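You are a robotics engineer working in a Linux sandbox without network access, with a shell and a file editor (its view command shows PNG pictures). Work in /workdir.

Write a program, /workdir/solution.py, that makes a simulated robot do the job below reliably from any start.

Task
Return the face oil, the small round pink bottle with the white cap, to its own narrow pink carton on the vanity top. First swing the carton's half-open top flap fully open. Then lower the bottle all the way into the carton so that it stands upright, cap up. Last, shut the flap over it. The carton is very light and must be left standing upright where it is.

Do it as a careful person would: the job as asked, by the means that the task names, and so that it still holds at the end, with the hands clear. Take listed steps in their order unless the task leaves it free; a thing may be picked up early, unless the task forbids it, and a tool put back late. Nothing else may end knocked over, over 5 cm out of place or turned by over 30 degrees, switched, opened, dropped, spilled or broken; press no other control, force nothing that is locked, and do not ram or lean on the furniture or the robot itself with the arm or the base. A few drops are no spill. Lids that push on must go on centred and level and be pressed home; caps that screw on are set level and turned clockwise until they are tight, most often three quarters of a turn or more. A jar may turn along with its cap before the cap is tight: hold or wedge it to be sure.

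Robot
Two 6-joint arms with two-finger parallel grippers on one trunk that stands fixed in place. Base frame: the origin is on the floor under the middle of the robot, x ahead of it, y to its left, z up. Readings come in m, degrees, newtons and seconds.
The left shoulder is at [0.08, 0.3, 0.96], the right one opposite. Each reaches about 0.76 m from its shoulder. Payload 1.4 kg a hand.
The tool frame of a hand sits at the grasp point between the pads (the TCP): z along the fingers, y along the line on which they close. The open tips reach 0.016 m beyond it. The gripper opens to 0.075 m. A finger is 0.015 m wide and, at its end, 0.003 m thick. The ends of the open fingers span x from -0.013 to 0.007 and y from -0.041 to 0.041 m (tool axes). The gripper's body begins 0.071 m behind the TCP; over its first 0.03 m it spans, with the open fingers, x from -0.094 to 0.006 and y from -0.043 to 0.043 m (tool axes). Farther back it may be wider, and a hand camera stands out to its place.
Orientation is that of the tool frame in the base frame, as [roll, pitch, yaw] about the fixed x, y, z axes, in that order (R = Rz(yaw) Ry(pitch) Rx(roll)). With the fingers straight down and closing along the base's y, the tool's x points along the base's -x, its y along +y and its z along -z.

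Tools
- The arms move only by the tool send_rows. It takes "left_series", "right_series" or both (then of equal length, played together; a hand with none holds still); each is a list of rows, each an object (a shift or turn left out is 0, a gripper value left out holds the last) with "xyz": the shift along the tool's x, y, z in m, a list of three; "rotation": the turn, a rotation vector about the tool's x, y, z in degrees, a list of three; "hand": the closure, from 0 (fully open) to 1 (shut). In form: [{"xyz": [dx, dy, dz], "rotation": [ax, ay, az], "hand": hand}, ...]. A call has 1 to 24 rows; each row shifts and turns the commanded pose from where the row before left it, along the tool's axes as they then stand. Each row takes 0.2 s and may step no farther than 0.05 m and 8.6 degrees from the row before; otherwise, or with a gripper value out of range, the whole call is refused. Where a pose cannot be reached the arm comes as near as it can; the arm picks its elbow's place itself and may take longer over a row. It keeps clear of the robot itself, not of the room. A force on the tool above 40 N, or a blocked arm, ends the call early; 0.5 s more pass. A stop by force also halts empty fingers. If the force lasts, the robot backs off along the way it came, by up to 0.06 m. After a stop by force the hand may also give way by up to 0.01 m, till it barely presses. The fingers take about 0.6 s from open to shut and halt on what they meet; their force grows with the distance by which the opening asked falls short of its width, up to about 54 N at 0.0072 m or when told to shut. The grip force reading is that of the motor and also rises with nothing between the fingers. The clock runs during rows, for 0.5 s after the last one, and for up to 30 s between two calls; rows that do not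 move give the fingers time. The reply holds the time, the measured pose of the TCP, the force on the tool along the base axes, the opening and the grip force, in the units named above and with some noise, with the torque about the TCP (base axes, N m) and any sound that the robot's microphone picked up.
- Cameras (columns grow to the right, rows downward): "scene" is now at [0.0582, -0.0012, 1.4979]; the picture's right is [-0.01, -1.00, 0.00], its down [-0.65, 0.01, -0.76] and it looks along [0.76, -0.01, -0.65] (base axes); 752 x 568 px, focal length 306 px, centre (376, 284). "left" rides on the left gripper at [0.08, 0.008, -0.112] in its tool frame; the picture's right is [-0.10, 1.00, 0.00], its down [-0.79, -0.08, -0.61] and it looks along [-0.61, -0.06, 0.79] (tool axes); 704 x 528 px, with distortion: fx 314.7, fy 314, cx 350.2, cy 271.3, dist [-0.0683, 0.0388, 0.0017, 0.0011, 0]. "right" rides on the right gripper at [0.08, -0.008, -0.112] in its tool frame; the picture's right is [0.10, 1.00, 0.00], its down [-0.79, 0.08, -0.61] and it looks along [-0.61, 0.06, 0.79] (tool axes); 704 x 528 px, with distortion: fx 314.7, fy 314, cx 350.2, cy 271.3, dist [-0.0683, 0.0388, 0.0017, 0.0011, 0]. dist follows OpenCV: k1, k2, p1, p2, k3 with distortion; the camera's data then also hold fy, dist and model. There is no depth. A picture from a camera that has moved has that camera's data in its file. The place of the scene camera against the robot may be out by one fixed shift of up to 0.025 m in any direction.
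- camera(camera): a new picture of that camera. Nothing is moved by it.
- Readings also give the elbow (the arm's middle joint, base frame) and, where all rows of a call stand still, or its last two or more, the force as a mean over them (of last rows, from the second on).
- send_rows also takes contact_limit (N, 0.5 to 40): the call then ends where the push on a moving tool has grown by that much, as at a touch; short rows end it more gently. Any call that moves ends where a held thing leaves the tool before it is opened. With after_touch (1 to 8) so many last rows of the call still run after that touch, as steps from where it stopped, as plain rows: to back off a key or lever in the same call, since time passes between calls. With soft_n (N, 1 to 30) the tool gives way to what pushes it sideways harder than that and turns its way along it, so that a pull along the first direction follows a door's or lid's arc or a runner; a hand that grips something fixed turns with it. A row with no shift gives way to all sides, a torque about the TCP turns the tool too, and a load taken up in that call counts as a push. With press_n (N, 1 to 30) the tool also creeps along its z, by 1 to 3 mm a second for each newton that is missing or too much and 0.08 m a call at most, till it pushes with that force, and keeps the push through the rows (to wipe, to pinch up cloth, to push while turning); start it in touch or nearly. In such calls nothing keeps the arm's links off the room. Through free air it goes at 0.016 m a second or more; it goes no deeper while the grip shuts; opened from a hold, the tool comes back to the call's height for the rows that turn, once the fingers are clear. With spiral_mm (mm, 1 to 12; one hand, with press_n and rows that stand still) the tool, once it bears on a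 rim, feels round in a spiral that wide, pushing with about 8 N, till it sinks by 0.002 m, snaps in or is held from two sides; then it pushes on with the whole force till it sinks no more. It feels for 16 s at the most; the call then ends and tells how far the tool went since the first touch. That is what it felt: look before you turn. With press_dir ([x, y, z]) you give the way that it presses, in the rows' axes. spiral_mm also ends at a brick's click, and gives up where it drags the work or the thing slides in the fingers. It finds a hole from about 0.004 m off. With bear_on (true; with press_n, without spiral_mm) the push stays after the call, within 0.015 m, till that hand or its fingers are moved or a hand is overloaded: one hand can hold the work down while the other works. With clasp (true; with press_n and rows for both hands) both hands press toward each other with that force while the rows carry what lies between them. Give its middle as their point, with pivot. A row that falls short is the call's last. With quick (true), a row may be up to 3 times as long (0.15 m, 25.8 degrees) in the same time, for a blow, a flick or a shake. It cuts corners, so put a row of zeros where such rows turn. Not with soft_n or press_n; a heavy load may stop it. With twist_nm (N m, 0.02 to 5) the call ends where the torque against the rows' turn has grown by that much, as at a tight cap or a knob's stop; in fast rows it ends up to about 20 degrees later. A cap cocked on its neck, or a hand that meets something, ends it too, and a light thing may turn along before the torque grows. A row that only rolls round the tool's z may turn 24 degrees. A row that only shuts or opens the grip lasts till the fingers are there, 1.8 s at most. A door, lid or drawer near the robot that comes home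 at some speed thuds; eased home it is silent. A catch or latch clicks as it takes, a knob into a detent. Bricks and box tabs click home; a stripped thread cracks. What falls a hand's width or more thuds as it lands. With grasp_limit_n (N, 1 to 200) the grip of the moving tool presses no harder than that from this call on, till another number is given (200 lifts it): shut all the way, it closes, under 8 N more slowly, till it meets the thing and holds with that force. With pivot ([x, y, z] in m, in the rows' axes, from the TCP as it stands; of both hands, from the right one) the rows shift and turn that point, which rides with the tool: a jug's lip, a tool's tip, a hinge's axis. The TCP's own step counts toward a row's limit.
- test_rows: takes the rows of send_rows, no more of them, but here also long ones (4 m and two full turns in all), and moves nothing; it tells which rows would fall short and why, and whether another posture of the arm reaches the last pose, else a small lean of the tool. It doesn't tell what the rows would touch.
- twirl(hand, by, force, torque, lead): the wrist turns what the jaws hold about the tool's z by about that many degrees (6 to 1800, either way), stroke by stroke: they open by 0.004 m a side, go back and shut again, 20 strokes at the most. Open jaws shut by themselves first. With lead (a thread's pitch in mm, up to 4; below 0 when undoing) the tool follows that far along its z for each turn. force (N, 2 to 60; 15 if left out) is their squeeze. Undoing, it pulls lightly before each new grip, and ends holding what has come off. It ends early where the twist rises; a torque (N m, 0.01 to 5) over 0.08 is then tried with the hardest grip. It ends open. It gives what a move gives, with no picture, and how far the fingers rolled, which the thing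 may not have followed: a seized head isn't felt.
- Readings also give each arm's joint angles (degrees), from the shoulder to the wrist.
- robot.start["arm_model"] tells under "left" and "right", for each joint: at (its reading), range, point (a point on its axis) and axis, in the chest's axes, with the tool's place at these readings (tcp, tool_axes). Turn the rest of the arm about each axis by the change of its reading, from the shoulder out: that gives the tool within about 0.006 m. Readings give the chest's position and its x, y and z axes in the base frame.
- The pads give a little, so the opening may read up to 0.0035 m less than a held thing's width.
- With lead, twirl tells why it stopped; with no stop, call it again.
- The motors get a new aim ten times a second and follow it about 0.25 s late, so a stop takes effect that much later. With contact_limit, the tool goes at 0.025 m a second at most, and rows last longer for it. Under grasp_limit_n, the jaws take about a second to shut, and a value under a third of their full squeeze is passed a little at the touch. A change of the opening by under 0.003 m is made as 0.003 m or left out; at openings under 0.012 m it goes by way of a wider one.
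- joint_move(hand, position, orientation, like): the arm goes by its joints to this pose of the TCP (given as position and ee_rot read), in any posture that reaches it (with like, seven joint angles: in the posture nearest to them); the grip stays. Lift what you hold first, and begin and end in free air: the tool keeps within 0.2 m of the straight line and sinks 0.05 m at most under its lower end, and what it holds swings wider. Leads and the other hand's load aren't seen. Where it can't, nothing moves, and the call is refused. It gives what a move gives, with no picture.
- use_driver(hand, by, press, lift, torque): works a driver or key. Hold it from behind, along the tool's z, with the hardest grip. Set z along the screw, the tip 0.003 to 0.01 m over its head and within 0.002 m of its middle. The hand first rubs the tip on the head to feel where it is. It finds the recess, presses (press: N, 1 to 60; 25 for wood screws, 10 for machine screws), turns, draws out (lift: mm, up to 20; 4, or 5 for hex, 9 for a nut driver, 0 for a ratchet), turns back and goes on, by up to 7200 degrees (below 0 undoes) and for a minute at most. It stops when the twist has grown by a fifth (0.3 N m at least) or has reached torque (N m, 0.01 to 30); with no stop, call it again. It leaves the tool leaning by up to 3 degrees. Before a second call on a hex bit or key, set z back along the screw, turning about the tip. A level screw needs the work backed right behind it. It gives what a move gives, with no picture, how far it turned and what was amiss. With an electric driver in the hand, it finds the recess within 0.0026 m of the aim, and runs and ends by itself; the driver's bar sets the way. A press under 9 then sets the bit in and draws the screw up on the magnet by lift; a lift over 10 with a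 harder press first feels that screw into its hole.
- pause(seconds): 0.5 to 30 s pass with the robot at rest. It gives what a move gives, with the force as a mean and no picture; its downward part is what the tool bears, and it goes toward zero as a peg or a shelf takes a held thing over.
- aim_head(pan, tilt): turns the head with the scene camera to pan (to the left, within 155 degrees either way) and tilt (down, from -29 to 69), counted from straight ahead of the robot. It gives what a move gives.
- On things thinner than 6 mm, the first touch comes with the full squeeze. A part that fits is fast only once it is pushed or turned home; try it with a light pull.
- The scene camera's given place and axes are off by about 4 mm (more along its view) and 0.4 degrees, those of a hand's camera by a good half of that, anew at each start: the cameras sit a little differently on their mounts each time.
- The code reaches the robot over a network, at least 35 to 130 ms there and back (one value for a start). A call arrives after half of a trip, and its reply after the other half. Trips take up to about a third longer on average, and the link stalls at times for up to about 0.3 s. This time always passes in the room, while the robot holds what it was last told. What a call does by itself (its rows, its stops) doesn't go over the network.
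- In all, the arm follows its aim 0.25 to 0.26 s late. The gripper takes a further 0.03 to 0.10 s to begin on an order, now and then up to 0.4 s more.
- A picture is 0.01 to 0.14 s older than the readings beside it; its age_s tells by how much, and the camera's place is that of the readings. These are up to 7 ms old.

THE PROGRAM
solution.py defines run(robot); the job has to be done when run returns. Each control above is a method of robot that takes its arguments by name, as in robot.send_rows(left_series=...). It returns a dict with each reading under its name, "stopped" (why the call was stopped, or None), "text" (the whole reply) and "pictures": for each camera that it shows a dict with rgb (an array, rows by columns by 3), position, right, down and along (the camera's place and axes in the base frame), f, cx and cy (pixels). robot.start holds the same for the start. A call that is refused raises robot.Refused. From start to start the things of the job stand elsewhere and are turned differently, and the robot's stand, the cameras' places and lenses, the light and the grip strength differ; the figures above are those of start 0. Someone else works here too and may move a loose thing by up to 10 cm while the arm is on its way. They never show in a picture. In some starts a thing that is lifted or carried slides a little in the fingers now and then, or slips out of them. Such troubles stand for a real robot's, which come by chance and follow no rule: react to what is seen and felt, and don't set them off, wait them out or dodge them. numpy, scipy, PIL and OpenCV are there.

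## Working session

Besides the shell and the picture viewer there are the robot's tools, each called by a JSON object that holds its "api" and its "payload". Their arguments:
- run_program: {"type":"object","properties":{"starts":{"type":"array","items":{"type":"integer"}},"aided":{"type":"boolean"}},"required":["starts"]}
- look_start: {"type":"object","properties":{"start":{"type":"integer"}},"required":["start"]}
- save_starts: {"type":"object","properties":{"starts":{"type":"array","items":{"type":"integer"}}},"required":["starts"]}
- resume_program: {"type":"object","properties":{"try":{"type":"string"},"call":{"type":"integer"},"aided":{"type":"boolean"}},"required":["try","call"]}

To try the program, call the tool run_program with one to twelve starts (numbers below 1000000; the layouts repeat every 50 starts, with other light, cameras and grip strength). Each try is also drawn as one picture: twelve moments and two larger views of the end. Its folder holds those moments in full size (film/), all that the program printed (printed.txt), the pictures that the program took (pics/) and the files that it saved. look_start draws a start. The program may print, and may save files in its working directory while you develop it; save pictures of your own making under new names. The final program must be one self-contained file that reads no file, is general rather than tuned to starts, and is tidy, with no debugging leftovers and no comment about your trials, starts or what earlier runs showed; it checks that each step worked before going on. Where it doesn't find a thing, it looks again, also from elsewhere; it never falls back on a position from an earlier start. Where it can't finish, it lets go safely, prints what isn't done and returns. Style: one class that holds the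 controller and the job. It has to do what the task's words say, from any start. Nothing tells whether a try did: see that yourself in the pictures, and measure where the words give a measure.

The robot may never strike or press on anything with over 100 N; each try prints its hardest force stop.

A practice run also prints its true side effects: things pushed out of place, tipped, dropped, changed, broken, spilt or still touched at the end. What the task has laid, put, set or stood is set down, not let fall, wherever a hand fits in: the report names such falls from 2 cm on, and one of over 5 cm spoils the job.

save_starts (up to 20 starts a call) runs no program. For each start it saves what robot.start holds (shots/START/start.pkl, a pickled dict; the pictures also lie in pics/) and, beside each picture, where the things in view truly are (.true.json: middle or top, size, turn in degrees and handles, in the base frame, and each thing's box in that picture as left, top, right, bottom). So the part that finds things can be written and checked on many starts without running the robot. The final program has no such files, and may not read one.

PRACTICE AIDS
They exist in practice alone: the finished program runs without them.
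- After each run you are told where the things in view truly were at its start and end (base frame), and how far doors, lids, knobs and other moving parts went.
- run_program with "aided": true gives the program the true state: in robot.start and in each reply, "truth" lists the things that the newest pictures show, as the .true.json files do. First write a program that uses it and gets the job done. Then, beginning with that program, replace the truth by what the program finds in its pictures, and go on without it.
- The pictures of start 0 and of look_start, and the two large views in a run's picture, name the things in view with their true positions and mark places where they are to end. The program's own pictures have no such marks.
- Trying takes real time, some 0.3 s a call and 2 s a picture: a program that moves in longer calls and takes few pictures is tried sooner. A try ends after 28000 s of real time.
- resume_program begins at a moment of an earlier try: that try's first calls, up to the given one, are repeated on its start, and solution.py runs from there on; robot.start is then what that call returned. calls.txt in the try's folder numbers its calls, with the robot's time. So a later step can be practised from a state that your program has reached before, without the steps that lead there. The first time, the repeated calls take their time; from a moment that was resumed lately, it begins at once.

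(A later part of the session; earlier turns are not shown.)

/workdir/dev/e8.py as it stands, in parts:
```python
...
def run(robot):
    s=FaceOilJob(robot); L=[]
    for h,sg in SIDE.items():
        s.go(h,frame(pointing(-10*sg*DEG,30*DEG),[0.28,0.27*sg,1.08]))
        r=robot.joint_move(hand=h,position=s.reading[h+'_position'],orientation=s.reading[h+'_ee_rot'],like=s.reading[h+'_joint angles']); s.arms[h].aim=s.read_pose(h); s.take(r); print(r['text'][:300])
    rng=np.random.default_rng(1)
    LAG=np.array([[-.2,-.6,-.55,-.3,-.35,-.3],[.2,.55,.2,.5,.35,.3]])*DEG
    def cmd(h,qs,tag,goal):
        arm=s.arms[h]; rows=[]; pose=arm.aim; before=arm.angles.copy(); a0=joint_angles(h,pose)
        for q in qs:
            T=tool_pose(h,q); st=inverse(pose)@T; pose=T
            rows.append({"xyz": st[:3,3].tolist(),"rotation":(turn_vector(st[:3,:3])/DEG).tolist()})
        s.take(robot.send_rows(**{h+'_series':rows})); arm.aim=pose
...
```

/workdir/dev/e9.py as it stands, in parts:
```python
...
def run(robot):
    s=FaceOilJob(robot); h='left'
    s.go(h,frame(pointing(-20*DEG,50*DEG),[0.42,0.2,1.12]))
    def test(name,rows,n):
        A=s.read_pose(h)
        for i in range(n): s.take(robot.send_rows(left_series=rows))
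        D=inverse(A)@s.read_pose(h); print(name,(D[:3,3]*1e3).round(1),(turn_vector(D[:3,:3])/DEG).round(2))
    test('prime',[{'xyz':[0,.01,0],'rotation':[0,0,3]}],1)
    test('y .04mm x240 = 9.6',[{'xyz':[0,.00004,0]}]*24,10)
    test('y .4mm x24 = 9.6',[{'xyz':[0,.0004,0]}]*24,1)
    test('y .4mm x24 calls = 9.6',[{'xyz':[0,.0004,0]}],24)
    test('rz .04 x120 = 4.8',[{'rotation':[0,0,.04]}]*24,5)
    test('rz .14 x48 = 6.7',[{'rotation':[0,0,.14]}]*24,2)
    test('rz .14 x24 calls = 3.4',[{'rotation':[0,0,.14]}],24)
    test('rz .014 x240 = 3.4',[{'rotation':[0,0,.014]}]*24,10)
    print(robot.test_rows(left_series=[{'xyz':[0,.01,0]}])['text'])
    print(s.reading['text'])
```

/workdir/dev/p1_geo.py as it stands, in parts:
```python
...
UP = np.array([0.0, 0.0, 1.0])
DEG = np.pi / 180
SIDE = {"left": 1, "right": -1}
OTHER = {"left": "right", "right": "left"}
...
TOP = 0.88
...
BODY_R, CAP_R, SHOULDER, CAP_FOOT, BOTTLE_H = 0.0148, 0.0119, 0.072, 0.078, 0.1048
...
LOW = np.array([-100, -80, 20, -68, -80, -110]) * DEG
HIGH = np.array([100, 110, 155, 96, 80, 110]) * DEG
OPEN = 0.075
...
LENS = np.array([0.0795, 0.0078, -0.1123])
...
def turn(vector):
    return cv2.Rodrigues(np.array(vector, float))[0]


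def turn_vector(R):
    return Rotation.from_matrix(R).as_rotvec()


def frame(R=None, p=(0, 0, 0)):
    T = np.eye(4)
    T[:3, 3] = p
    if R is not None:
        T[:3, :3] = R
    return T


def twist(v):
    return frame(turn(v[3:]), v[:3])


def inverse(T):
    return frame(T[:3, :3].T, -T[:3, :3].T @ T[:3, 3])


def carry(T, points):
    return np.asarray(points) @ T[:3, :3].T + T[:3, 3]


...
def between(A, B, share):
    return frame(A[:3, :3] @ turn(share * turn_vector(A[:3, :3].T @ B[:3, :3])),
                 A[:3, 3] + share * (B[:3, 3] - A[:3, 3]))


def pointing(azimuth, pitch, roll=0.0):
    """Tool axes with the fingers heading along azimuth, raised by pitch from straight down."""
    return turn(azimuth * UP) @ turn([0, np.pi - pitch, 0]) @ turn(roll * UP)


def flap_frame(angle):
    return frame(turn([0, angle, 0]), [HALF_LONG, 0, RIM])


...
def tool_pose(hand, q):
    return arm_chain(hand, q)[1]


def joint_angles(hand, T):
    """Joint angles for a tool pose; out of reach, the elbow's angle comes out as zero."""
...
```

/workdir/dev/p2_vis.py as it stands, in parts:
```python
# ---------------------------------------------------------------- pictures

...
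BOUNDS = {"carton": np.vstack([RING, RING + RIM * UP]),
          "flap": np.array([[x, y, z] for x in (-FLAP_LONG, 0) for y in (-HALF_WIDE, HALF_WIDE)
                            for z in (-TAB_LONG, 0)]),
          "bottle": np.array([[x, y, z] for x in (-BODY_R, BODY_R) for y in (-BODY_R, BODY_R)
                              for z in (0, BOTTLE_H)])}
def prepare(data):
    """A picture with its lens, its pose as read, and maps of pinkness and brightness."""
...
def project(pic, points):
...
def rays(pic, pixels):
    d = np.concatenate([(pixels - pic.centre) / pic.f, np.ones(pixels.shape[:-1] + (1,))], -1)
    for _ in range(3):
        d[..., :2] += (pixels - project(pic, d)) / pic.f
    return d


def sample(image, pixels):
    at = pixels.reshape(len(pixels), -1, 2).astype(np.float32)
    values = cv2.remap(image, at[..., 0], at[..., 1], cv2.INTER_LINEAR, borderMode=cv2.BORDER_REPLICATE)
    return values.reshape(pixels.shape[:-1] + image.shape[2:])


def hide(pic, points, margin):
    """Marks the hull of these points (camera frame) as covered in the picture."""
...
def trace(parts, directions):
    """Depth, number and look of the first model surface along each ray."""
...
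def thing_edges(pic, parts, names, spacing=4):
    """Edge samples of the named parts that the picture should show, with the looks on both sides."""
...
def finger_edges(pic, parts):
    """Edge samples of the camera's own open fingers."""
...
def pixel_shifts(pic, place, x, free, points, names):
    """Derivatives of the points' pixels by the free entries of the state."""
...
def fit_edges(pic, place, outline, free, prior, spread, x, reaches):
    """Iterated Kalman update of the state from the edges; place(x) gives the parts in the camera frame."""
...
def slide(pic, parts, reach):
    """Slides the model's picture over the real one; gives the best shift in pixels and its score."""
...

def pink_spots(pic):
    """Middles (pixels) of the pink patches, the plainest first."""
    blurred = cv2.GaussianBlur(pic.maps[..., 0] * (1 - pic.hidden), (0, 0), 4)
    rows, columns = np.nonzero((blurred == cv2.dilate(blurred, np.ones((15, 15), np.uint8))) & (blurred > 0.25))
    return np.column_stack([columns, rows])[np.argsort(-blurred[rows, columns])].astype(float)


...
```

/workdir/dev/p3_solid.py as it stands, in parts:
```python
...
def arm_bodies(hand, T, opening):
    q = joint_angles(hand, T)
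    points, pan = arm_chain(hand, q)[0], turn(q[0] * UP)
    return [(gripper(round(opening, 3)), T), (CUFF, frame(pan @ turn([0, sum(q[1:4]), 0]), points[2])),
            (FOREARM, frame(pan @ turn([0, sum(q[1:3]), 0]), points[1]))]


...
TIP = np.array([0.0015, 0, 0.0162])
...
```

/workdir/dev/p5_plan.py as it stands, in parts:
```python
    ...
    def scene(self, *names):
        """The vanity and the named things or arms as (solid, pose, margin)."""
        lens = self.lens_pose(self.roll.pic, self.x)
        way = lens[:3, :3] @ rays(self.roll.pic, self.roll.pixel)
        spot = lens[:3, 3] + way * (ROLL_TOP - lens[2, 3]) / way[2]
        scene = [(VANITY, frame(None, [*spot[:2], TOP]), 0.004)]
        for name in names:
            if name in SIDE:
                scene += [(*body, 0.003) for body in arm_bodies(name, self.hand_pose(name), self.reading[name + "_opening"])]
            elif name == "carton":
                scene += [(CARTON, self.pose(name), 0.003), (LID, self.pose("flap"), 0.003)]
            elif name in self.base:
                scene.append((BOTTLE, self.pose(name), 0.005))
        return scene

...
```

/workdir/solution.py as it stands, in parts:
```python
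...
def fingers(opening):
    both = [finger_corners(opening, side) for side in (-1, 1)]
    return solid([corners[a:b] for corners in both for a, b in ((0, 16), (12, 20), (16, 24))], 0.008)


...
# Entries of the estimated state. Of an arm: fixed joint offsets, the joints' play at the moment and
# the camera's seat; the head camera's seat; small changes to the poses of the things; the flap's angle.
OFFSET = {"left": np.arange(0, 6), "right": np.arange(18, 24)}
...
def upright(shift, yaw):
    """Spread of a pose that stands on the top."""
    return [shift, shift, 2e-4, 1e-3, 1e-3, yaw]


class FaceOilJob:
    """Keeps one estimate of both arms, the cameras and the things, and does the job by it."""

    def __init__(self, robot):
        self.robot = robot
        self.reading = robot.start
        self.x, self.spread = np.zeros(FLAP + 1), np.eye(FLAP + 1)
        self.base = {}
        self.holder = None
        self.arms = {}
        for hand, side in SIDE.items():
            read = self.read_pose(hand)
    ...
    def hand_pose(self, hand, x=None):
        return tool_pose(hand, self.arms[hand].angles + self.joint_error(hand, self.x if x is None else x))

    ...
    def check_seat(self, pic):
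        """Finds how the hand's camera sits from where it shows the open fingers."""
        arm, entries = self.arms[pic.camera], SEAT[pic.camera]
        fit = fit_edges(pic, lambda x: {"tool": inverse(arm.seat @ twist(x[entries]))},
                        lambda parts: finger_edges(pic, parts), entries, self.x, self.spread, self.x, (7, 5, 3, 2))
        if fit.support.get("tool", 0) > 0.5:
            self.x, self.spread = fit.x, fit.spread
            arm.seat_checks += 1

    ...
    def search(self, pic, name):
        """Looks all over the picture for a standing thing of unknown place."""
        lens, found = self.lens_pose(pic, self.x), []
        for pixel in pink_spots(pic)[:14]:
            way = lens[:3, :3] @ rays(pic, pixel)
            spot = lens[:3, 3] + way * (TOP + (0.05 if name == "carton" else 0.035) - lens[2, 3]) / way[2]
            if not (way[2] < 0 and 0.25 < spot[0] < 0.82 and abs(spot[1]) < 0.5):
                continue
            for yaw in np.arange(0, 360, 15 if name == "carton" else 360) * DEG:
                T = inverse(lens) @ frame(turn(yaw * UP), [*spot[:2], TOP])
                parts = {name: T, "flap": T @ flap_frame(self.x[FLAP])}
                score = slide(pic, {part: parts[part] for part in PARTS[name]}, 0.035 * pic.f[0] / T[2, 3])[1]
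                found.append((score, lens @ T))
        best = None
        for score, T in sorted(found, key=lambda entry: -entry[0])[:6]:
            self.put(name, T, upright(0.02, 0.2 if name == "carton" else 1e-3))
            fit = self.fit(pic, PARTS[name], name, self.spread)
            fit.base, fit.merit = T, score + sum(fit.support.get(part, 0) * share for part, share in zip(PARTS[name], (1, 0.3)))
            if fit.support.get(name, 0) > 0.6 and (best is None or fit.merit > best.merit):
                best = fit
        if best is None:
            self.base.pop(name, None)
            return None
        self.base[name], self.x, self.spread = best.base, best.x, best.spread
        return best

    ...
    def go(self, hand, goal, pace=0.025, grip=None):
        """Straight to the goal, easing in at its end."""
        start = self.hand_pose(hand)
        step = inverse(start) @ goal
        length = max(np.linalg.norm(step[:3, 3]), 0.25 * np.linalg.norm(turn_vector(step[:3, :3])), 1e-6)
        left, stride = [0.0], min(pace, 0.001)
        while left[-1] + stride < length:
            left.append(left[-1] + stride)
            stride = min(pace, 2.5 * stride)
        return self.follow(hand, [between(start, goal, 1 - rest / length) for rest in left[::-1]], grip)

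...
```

```bash
cd /workdir/dev; cp -r /workdir/dev /workdir/dev_bak2 2>/dev/null; cat > p4_core.py <<'EOF'
# ---------------------------------------------------------------- the controller and the job

# Entries of the estimated state. Of an arm: fixed joint offsets, the joints' play at the moment and
# the camera's seat; the head camera's seat; small changes to the poses of the things; the flap's angle.
OFFSET = {"left": np.arange(0, 6), "right": np.arange(18, 24)}
PLAY = {hand: entries + 6 for hand, entries in OFFSET.items()}
SEAT = {"left": np.arange(12, 18), "right": np.arange(30, 36), "scene": np.arange(36, 42)}
POSE = {"carton": np.arange(42, 48), "bottle": np.arange(48, 54)}
FLAP = 54
PLAY_SPREAD = np.array([0.10, 0.12, 0.15, 0.15, 0.15, 0.20]) * DEG
BACKLASH = 0.2 * DEG
# How far a joint's aim has to lead its reading, going down and going up.
LAG = np.array([[-0.24, -0.68, -0.82, -0.4, -0.3, -0.28], [0.29, 0.6, 0.22, 0.6, 0.4, 0.35]]) * DEG
PARTS = {"carton": ("carton", "flap"), "bottle": ("bottle",)}
HOME = {hand: frame(pointing(-10 * side * DEG, 30 * DEG), [0.28, 0.27 * side, 1.08]) for hand, side in SIDE.items()}


def upright(shift, yaw):
    """Spread of a pose that stands on the top."""
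    return [shift, shift, 2e-4, 1e-3, 1e-3, yaw]


class FaceOilJob:
    """Keeps one estimate of both arms, the cameras and the things, and does the job by it.

    A step that goes amiss raises RuntimeError; the hands then draw back, and the step begins anew."""

    def __init__(self, robot):
        self.robot = robot
        self.reading = robot.start
        self.x, self.spread = np.zeros(FLAP + 1), np.eye(FLAP + 1)
        self.base = {}
        self.carrier = None
        self.roll = None
        self.arms = {}
        for hand, side in SIDE.items():
            read, pic = self.read_pose(hand), prepare(robot.start["pictures"][hand])
            seat = inverse(read) @ pic.pose
            seat[:3, 3] = LENS * [1, side, 1]
            self.arms[hand] = SimpleNamespace(seat=seat, seat_checks=0, lens=pic, aim=read, slack=0.0, lag=LAG.copy(),
                                              angles=joint_angles(hand, read), way_out=None)
            self.forget(OFFSET[hand], np.array([0.7, 1.3, 1.3, 2.2, 2.0, 2.6]) * DEG)
            self.forget(PLAY[hand], PLAY_SPREAD)
            self.forget(SEAT[hand], [0.002] * 3 + [0.004] * 3)
        self.forget(SEAT["scene"], [0.012] * 3 + [0.007] * 3)
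        self.set_flap(45 * DEG, 5 * DEG)

    # ------------------------------------------------------------ the estimate

    def forget(self, entries, sizes):
        self.spread[entries, :] = 0
        self.spread[:, entries] = 0
        self.spread[entries, entries] = np.square(sizes)

    def shake(self, name, sizes, height=0.0):
        """Allows for a thing's having shifted, or turned about its point at that height."""
        lever = np.eye(6)
        lever[0, 4], lever[1, 3] = -height, height
        self.spread[np.ix_(POSE[name], POSE[name])] += lever @ np.diag(np.square(sizes)) @ lever.T

    def put(self, name, pose, sizes):
        self.base[name] = pose
        self.x[POSE[name]] = 0
        self.forget(POSE[name], sizes)

    def set_flap(self, angle, doubt):
        self.x[FLAP] = angle
        self.forget([FLAP], [doubt])

    def hand_over(self, carrier):
        """From now on the bottle rides with that hand or the carton, or with nothing."""
        bottle, self.carrier = self.pose("bottle"), carrier
        self.put("bottle", inverse(self.pose(carrier)) @ bottle if carrier else bottle, [1e-4] * 6)

    def read_pose(self, hand):
        R = Rotation.from_euler("xyz", self.reading[hand + "_ee_rot"], degrees=True).as_matrix()
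        return frame(R, self.reading[hand + "_position"])

    def opening(self, hand):
        return max(self.reading[hand + "_opening"], 0.0)

    def pose(self, name, x=None):
        """Where a hand or a thing truly is."""
        x = self.x if x is None else x
        if name in SIDE:
            arm = self.arms[name]
            return tool_pose(name, arm.angles + x[OFFSET[name]] + x[PLAY[name]] + [arm.slack, 0, 0, 0, 0, 0])
        if name == "flap":
            return self.pose("carton", x) @ flap_frame(x[FLAP])
        T = self.base[name] @ twist(x[POSE[name]])
        return self.pose(self.carrier, x) @ T if name == "bottle" and self.carrier else T

    def doubt(self, hand, name):
        """How unsure the hand's place is against a thing, as a length."""
        def seen(x):
            return carry(inverse(self.pose(name, x)) @ self.pose(hand, x), TIP) if name in self.base else self.pose(hand, x)[:3, 3]
        J = np.column_stack([seen(self.x + 1e-6 * step) - seen(self.x) for step in np.eye(FLAP + 1)]) / 1e-6
        return np.sqrt(np.linalg.eigvalsh(J @ self.spread @ J.T)[2])

    def lens_pose(self, pic, x):
        if pic.camera == "scene":
            return pic.pose @ twist(x[SEAT["scene"]])
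        return self.pose(pic.camera, x) @ self.arms[pic.camera].seat @ twist(x[SEAT[pic.camera]])

    def parts_in(self, pic, x):
        view = inverse(self.lens_pose(pic, x))
        return {part: view @ self.pose(part, x) for name in self.base for part in PARTS[name]}

    def free_entries(self, pic):
        hands = [hand for hand in SIDE if hand in (pic.camera, self.carrier)]
        return np.concatenate([SEAT[pic.camera], [FLAP]] + [POSE[name] for name in self.base]
                              + [entries[hand] for hand in hands for entries in (OFFSET, PLAY)])

    # ------------------------------------------------------------ looking

    def picture(self, camera):
        """A new picture, with the robot's own arms marked as covering it."""
        pic = prepare(self.robot.camera(camera=camera)["pictures"][camera])
        pic.camera = camera
        if camera in SIDE and self.arms[camera].seat_checks < 2 and self.opening(camera) > OPEN - 0.0008:
            self.check_seat(pic)
        view = inverse(self.lens_pose(pic, self.x))
        farthest = max([carry(view, self.pose(name)[:3, 3] + 0.1 * UP)[2] for name in self.base], default=9)
        for hand in SIDE:
            pieces = [carry(view @ T, piece) for body, T in arm_bodies(hand, self.pose(hand), self.opening(hand))
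                      for piece in body.pieces]
            for piece in pieces[:6] if hand == camera else pieces:
                if piece[:, 2].min() < farthest + 0.03:
                    hide(pic, piece, 5 if camera == OTHER[hand] else 3)
        return pic

    def check_seat(self, pic):
        """Finds how the hand's camera sits from where it shows the open fingers."""
        arm, entries = self.arms[pic.camera], SEAT[pic.camera]
        fit = fit_edges(pic, lambda x: {"tool": inverse(arm.seat @ twist(x[entries]))},
                        lambda parts: finger_edges(pic, parts), entries, self.x, self.spread, self.x, (7, 5, 3, 2))
        if fit.support.get("tool", 0) > 0.5:
            self.x, self.spread = fit.x, fit.spread
            arm.seat_checks += 1

    def fit(self, pic, names, lead):
        """Fits the named parts to the picture, after sliding the thing `lead` to where it is seen."""
        x = self.x.copy()
        place, free = (lambda state: self.parts_in(pic, state)), self.free_entries(pic)
        parts = place(x)
        J = pixel_shifts(pic, place, x, free, BOUNDS[lead].mean(0)[None], np.array([lead]))[0]
        doubt = J @ self.spread @ J.T
        reach = min(3 * np.sqrt(np.linalg.eigvalsh(doubt)[1]), 160)
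        if reach > 9 and not (lead == "bottle" and self.carrier):
            shift, _ = slide(pic, {part: parts[part] for part in PARTS[lead]}, reach)
            x += self.spread @ J.T @ np.linalg.solve(doubt + np.eye(2), shift)
        reaches, spacing = ((4, 3, 2, 2), 2.5) if pic.camera == "scene" else ((9, 6, 4, 3, 2, 2), 4)
        return fit_edges(pic, place, lambda parts: thing_edges(pic, parts, names, spacing),
                         free, self.x, self.spread, x, reaches)

    def match(self, pic, name):
        """Refines the estimate by the picture. True if the thing is about where it was thought to be,
        False if it isn't, None if the picture can't tell."""
        names = [part for thing in self.base for part in PARTS[thing]]
        fit = self.fit(pic, names, name)
        borne_out = [part for part in names if part == name or fit.support.get(part, 1) > 0.45]
        if borne_out != names:
            fit = self.fit(pic, borne_out, name)
        if fit.count.get(name, 0) < 12:
            return None
        if fit.support[name] < 0.5 or fit.surprise > 7:
            return False
        self.x, self.spread = fit.x, fit.spread
        return True

    def look(self, camera, name):
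        """As match, with a new picture; a thing that was nudged a little is followed."""
        pic = self.picture(camera)
        seen = self.match(pic, name)
        if seen is False:
            spread = self.spread.copy()
            if name == "bottle" and self.carrier:
                self.shake(name, [0.003] * 3 + [0.1, 0.1, 0.001], BOTTLE_H)
            else:
                self.shake(name, upright(0.005, 0.12 * (name == "carton")))
            seen = bool(self.match(pic, name))
            if not seen:
                self.spread = spread
        return seen

    def confirm(self, name, *cameras):
        """Looks with one camera after the other till one shows the thing in its place."""
        if not any(self.look(camera, name) for camera in cameras):
            raise RuntimeError(f"the {name} isn't where it was")

    def read_flap(self, camera):
        """Finds the flap at whatever angle it stands; False if the picture doesn't show it well."""
        pic = self.picture(camera)
        self.forget([FLAP], [8 * DEG])
        self.match(pic, "carton")
        x, spread, fits = self.x, self.spread, []
        for angle in flap_guesses(pic, self.parts_in(pic, x)):
            self.x, self.spread = x.copy(), spread.copy()
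            self.set_flap(angle, 5 * DEG)
            fits.append(self.fit(pic, PARTS["carton"], "carton"))
        self.x, self.spread = x, spread
        fits = [fit for fit in fits if fit.count.get("flap", 0) > 8 and min(fit.support.values()) > 0.5]
        if fits:
            best = max(fits, key=lambda fit: (fit.support["flap"] - 0.4) * fit.count["flap"])
            self.x, self.spread = best.x, best.spread
        return bool(fits)

    def search(self, pic, name):
        """Looks all over the picture for a standing thing of unknown place."""
        lens, found = self.lens_pose(pic, self.x), []
        for pixel in pink_spots(pic)[:14]:
            way = lens[:3, :3] @ rays(pic, pixel)
            spot = lens[:3, 3] + way * (TOP + (0.05 if name == "carton" else 0.035) - lens[2, 3]) / way[2]
            if not (way[2] < 0 and 0.25 < spot[0] < 0.82 and abs(spot[1]) < 0.5):
                continue
            for yaw in np.arange(0, 360, 15 if name == "carton" else 360) * DEG:
                T = inverse(lens) @ frame(turn(yaw * UP), [*spot[:2], TOP])
                parts = {name: T, "flap": T @ flap_frame(self.x[FLAP])}
                score = slide(pic, {part: parts[part] for part in PARTS[name]}, 0.035 * pic.f[0] / T[2, 3])[1]
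                found.append((score, lens @ T))
        best = None
        for score, T in sorted(found, key=lambda entry: -entry[0])[:6]:
            self.put(name, T, upright(0.02, 0.2 if name == "carton" else 1e-3))
            fit = self.fit(pic, PARTS[name], name)
            fit.base = T
            fit.merit = score + sum(fit.support.get(part, 0) * share for part, share in zip(PARTS[name], (1, 0.3)))
            if fit.support.get(name, 0) > 0.6 and fit.merit > (best.merit if best else 1.1):
                best = fit
        if best is None:
            self.base.pop(name, None)
            return False
        self.base[name], self.x, self.spread = best.base, best.x, best.spread
        return True

    # ------------------------------------------------------------ moving

    def take(self, reply):
        """Takes in new readings; what was known of the joints' play fades as they move."""
        self.reading = reply
        for hand, arm in self.arms.items():
            angles = joint_angles(hand, self.read_pose(hand))
            moved = np.abs(angles - arm.angles)
            arm.slack = np.clip(arm.slack - (angles[0] - arm.angles[0]), -BACKLASH, BACKLASH)
            arm.angles = angles
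            kept = np.exp(-moved / (6 * DEG) - moved.max() / (20 * DEG))
            entries = PLAY[hand]
            self.x[entries] *= kept
            self.spread[entries, :] *= kept[:, None]
            self.spread[:, entries] *= kept
            self.spread[entries, entries] += PLAY_SPREAD ** 2 * (1 - kept ** 2)

    def send(self, hand, aims, **options):
        """Leads the arm's aim through these poses."""
        arm, rows = self.arms[hand], []
        for target in aims:
            start, whole = arm.aim, inverse(arm.aim) @ target
            count = 1 + int(max(np.linalg.norm(whole[:3, 3]) / 0.048, np.linalg.norm(turn_vector(whole[:3, :3])) / (8.3 * DEG)))
            for k in range(count):
                step = inverse(arm.aim) @ between(start, target, (k + 1) / count)
                xyz, rotation = step[:3, 3].round(4), (turn_vector(step[:3, :3]) / DEG).round(2)
                arm.aim = arm.aim @ frame(turn(rotation * DEG), xyz)
                rows.append({"xyz": xyz.tolist(), "rotation": rotation.tolist()})
        for first in range(0, len(rows), 24):
            self.take(self.robot.send_rows(**{hand + "_series": rows[first:first + 24]}, **options))
            if self.reading["stopped"]:
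                arm.aim = self.read_pose(hand)
                raise RuntimeError(f"the {hand} arm was stopped: {self.reading['stopped']}")

    def follow(self, hand, poses, free=True):
        """One row for each pose. Every joint is aimed past its goal by what its friction holds back,
        and a move that ends in free air shows anew how much that is."""
        arm = self.arms[hand]
        at, aim = arm.angles.copy(), joint_angles(hand, arm.aim)
        aims, way, run = [], np.zeros(6, int), np.zeros(6)
        link = at[0] + arm.slack
        for i, T in enumerate(poses):
            goal = joint_angles(hand, T) - self.x[OFFSET[hand]] - self.x[PLAY[hand]]
            if abs(goal[0] - link) > 0.04 * DEG:
                link, goal[0] = goal[0], goal[0] + BACKLASH * np.sign(goal[0] - link)
            else:
                goal[0] = at[0]
            moves = np.abs(goal - at) > 0.04 * DEG
            new = np.where(moves, goal > at, way)
            lag = arm.lag[new, np.arange(6)]
            if i == 0:
                aims += list(np.linspace(aim, np.where(moves, at + lag, aim), 4)[1:])
            run = np.where(new == way, run, 0) + moves * np.abs(goal - at)
            at, way, aim = np.where(moves, goal, at), new, np.where(moves, goal + lag, aim)
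            aims.append(aim)
        self.send(hand, [tool_pose(hand, np.clip(q, LOW, HIGH)) for q in aims])
        if free:
            news = np.clip(aim - arm.angles - arm.lag[way, np.arange(6)], -0.5 * DEG, 0.5 * DEG) * (run > 0.12 * DEG)
            arm.lag += 0.3 * news + 0.08 * np.outer([-1, 1], news * (2 * way - 1))

    def go(self, hand, goal, pace=0.005, free=True):
        """Straight to the goal, easing in at its end."""
        start = self.pose(hand)
        self.follow(hand, [between(start, goal, share) for share in eased(span(start, goal), pace)], free)

    def miss(self, hand, goal, point=TIP):
        return carry(self.pose(hand), point) - carry(goal, point)

    def settle(self, hand, goal, tolerance=0.0015, point=TIP):
        """Goes to the goal till the hand's point has come to rest near enough."""
        for k in range(4):
            if np.linalg.norm(self.miss(hand, goal, point)) > tolerance * (1 + k / 4):
                self.go(hand, goal, 0.003)

    def squeeze(self, hand, opening, **options):
        self.take(self.robot.send_rows(**{hand + "_series": [{"hand": float(np.clip(1 - opening / OPEN, 0, 1))}]}, **options))

EOF
python3 - <<'EOF'
import re
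p='/workdir/dev/p1_geo.py'; s=open(p).read()
s=s.replace('''def pointing(''','''def span(A, B):
    """The way from one pose to another as a length, with the turn counted in."""
    step = inverse(A) @ B
    return max(np.linalg.norm(step[:3, 3]), 0.25 * np.linalg.norm(turn_vector(step[:3, :3])), 1e-6)


def eased(length, pace):
    """Shares of a way in strides of at most pace, with shorter ones toward its end."""
    left, stride = [0.0], min(pace, 0.001)
    while left[-1] + stride < length:
        left.append(left[-1] + stride)
        stride = min(pace, 2 * stride)
    return 1 - np.array(left[::-1]) / length


def pointing(''')
open(p,'w').write(s)
p='/workdir/dev/p2_vis.py'; s=open(p).read()
s=s.replace('''def pink_spots(''','''def flap_guesses(pic, parts):
    """The flap's angles at which the model's colours fit the picture best."""
    angles = np.arange(0, 161, 4) * DEG
    flaps = [parts["carton"] @ flap_frame(angle) for angle in angles]
    corners = project(pic, np.vstack([carry(T, BOUNDS["flap"]) for T in flaps]))
    low, high = np.clip(corners.min(0), 0, pic.size - 1), np.clip(corners.max(0), 0, pic.size - 1)
    grid = np.stack(np.meshgrid(*np.linspace(low, high, 90).T), -1)
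    maps, free = sample(pic.maps, grid).reshape(-1, 2), sample(pic.hidden, grid).ravel() == 0
    pink, dark = np.minimum(1.5 * maps[:, 0], 1), np.clip(-2 * maps[:, 1] - 1.4, 0, 1)
    fitting = np.array([0.5 - pink, pink - 0.5, 0.5 - pink + dark - 0.3, 0.5 - pink, pink - 0.2]) * free
    directions = rays(pic, grid.reshape(-1, 2))
    scores = np.array([fitting[trace(dict(parts, flap=T), directions)[2], np.arange(len(pink))].sum() for T in flaps])
    peaks = [i for i in np.argsort(-scores) if scores[i] == scores[max(i - 2, 0):i + 3].max()]
    return angles[peaks[:3]]


def pink_spots(''')
open(p,'w').write(s)
p='/workdir/dev/p5_plan.py'; s=open(p).read()
s=s.replace('self.hand_pose(','self.pose(').replace('self.reading[name + "_opening"]','self.opening(name)')
open(p,'w').write(s)
EOF
grep -n "def " p5_plan.py
```

```text
3:    def scene(self, *names):
18:    def joint_room(self, hand, T):
23:    def room(self, hand, T, opening, scene):
27:    def bearings(self, hand, place, width, step):
32:    def way_in(self, hand, T, opening, scene, slopes):
40:    def swings(self, hand, carton, angles):
68:    def holds(self, hand, carton, angles):
94:    def presses(self, hand, carton, angles):
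121:    def plan_opening(self, carton):
```

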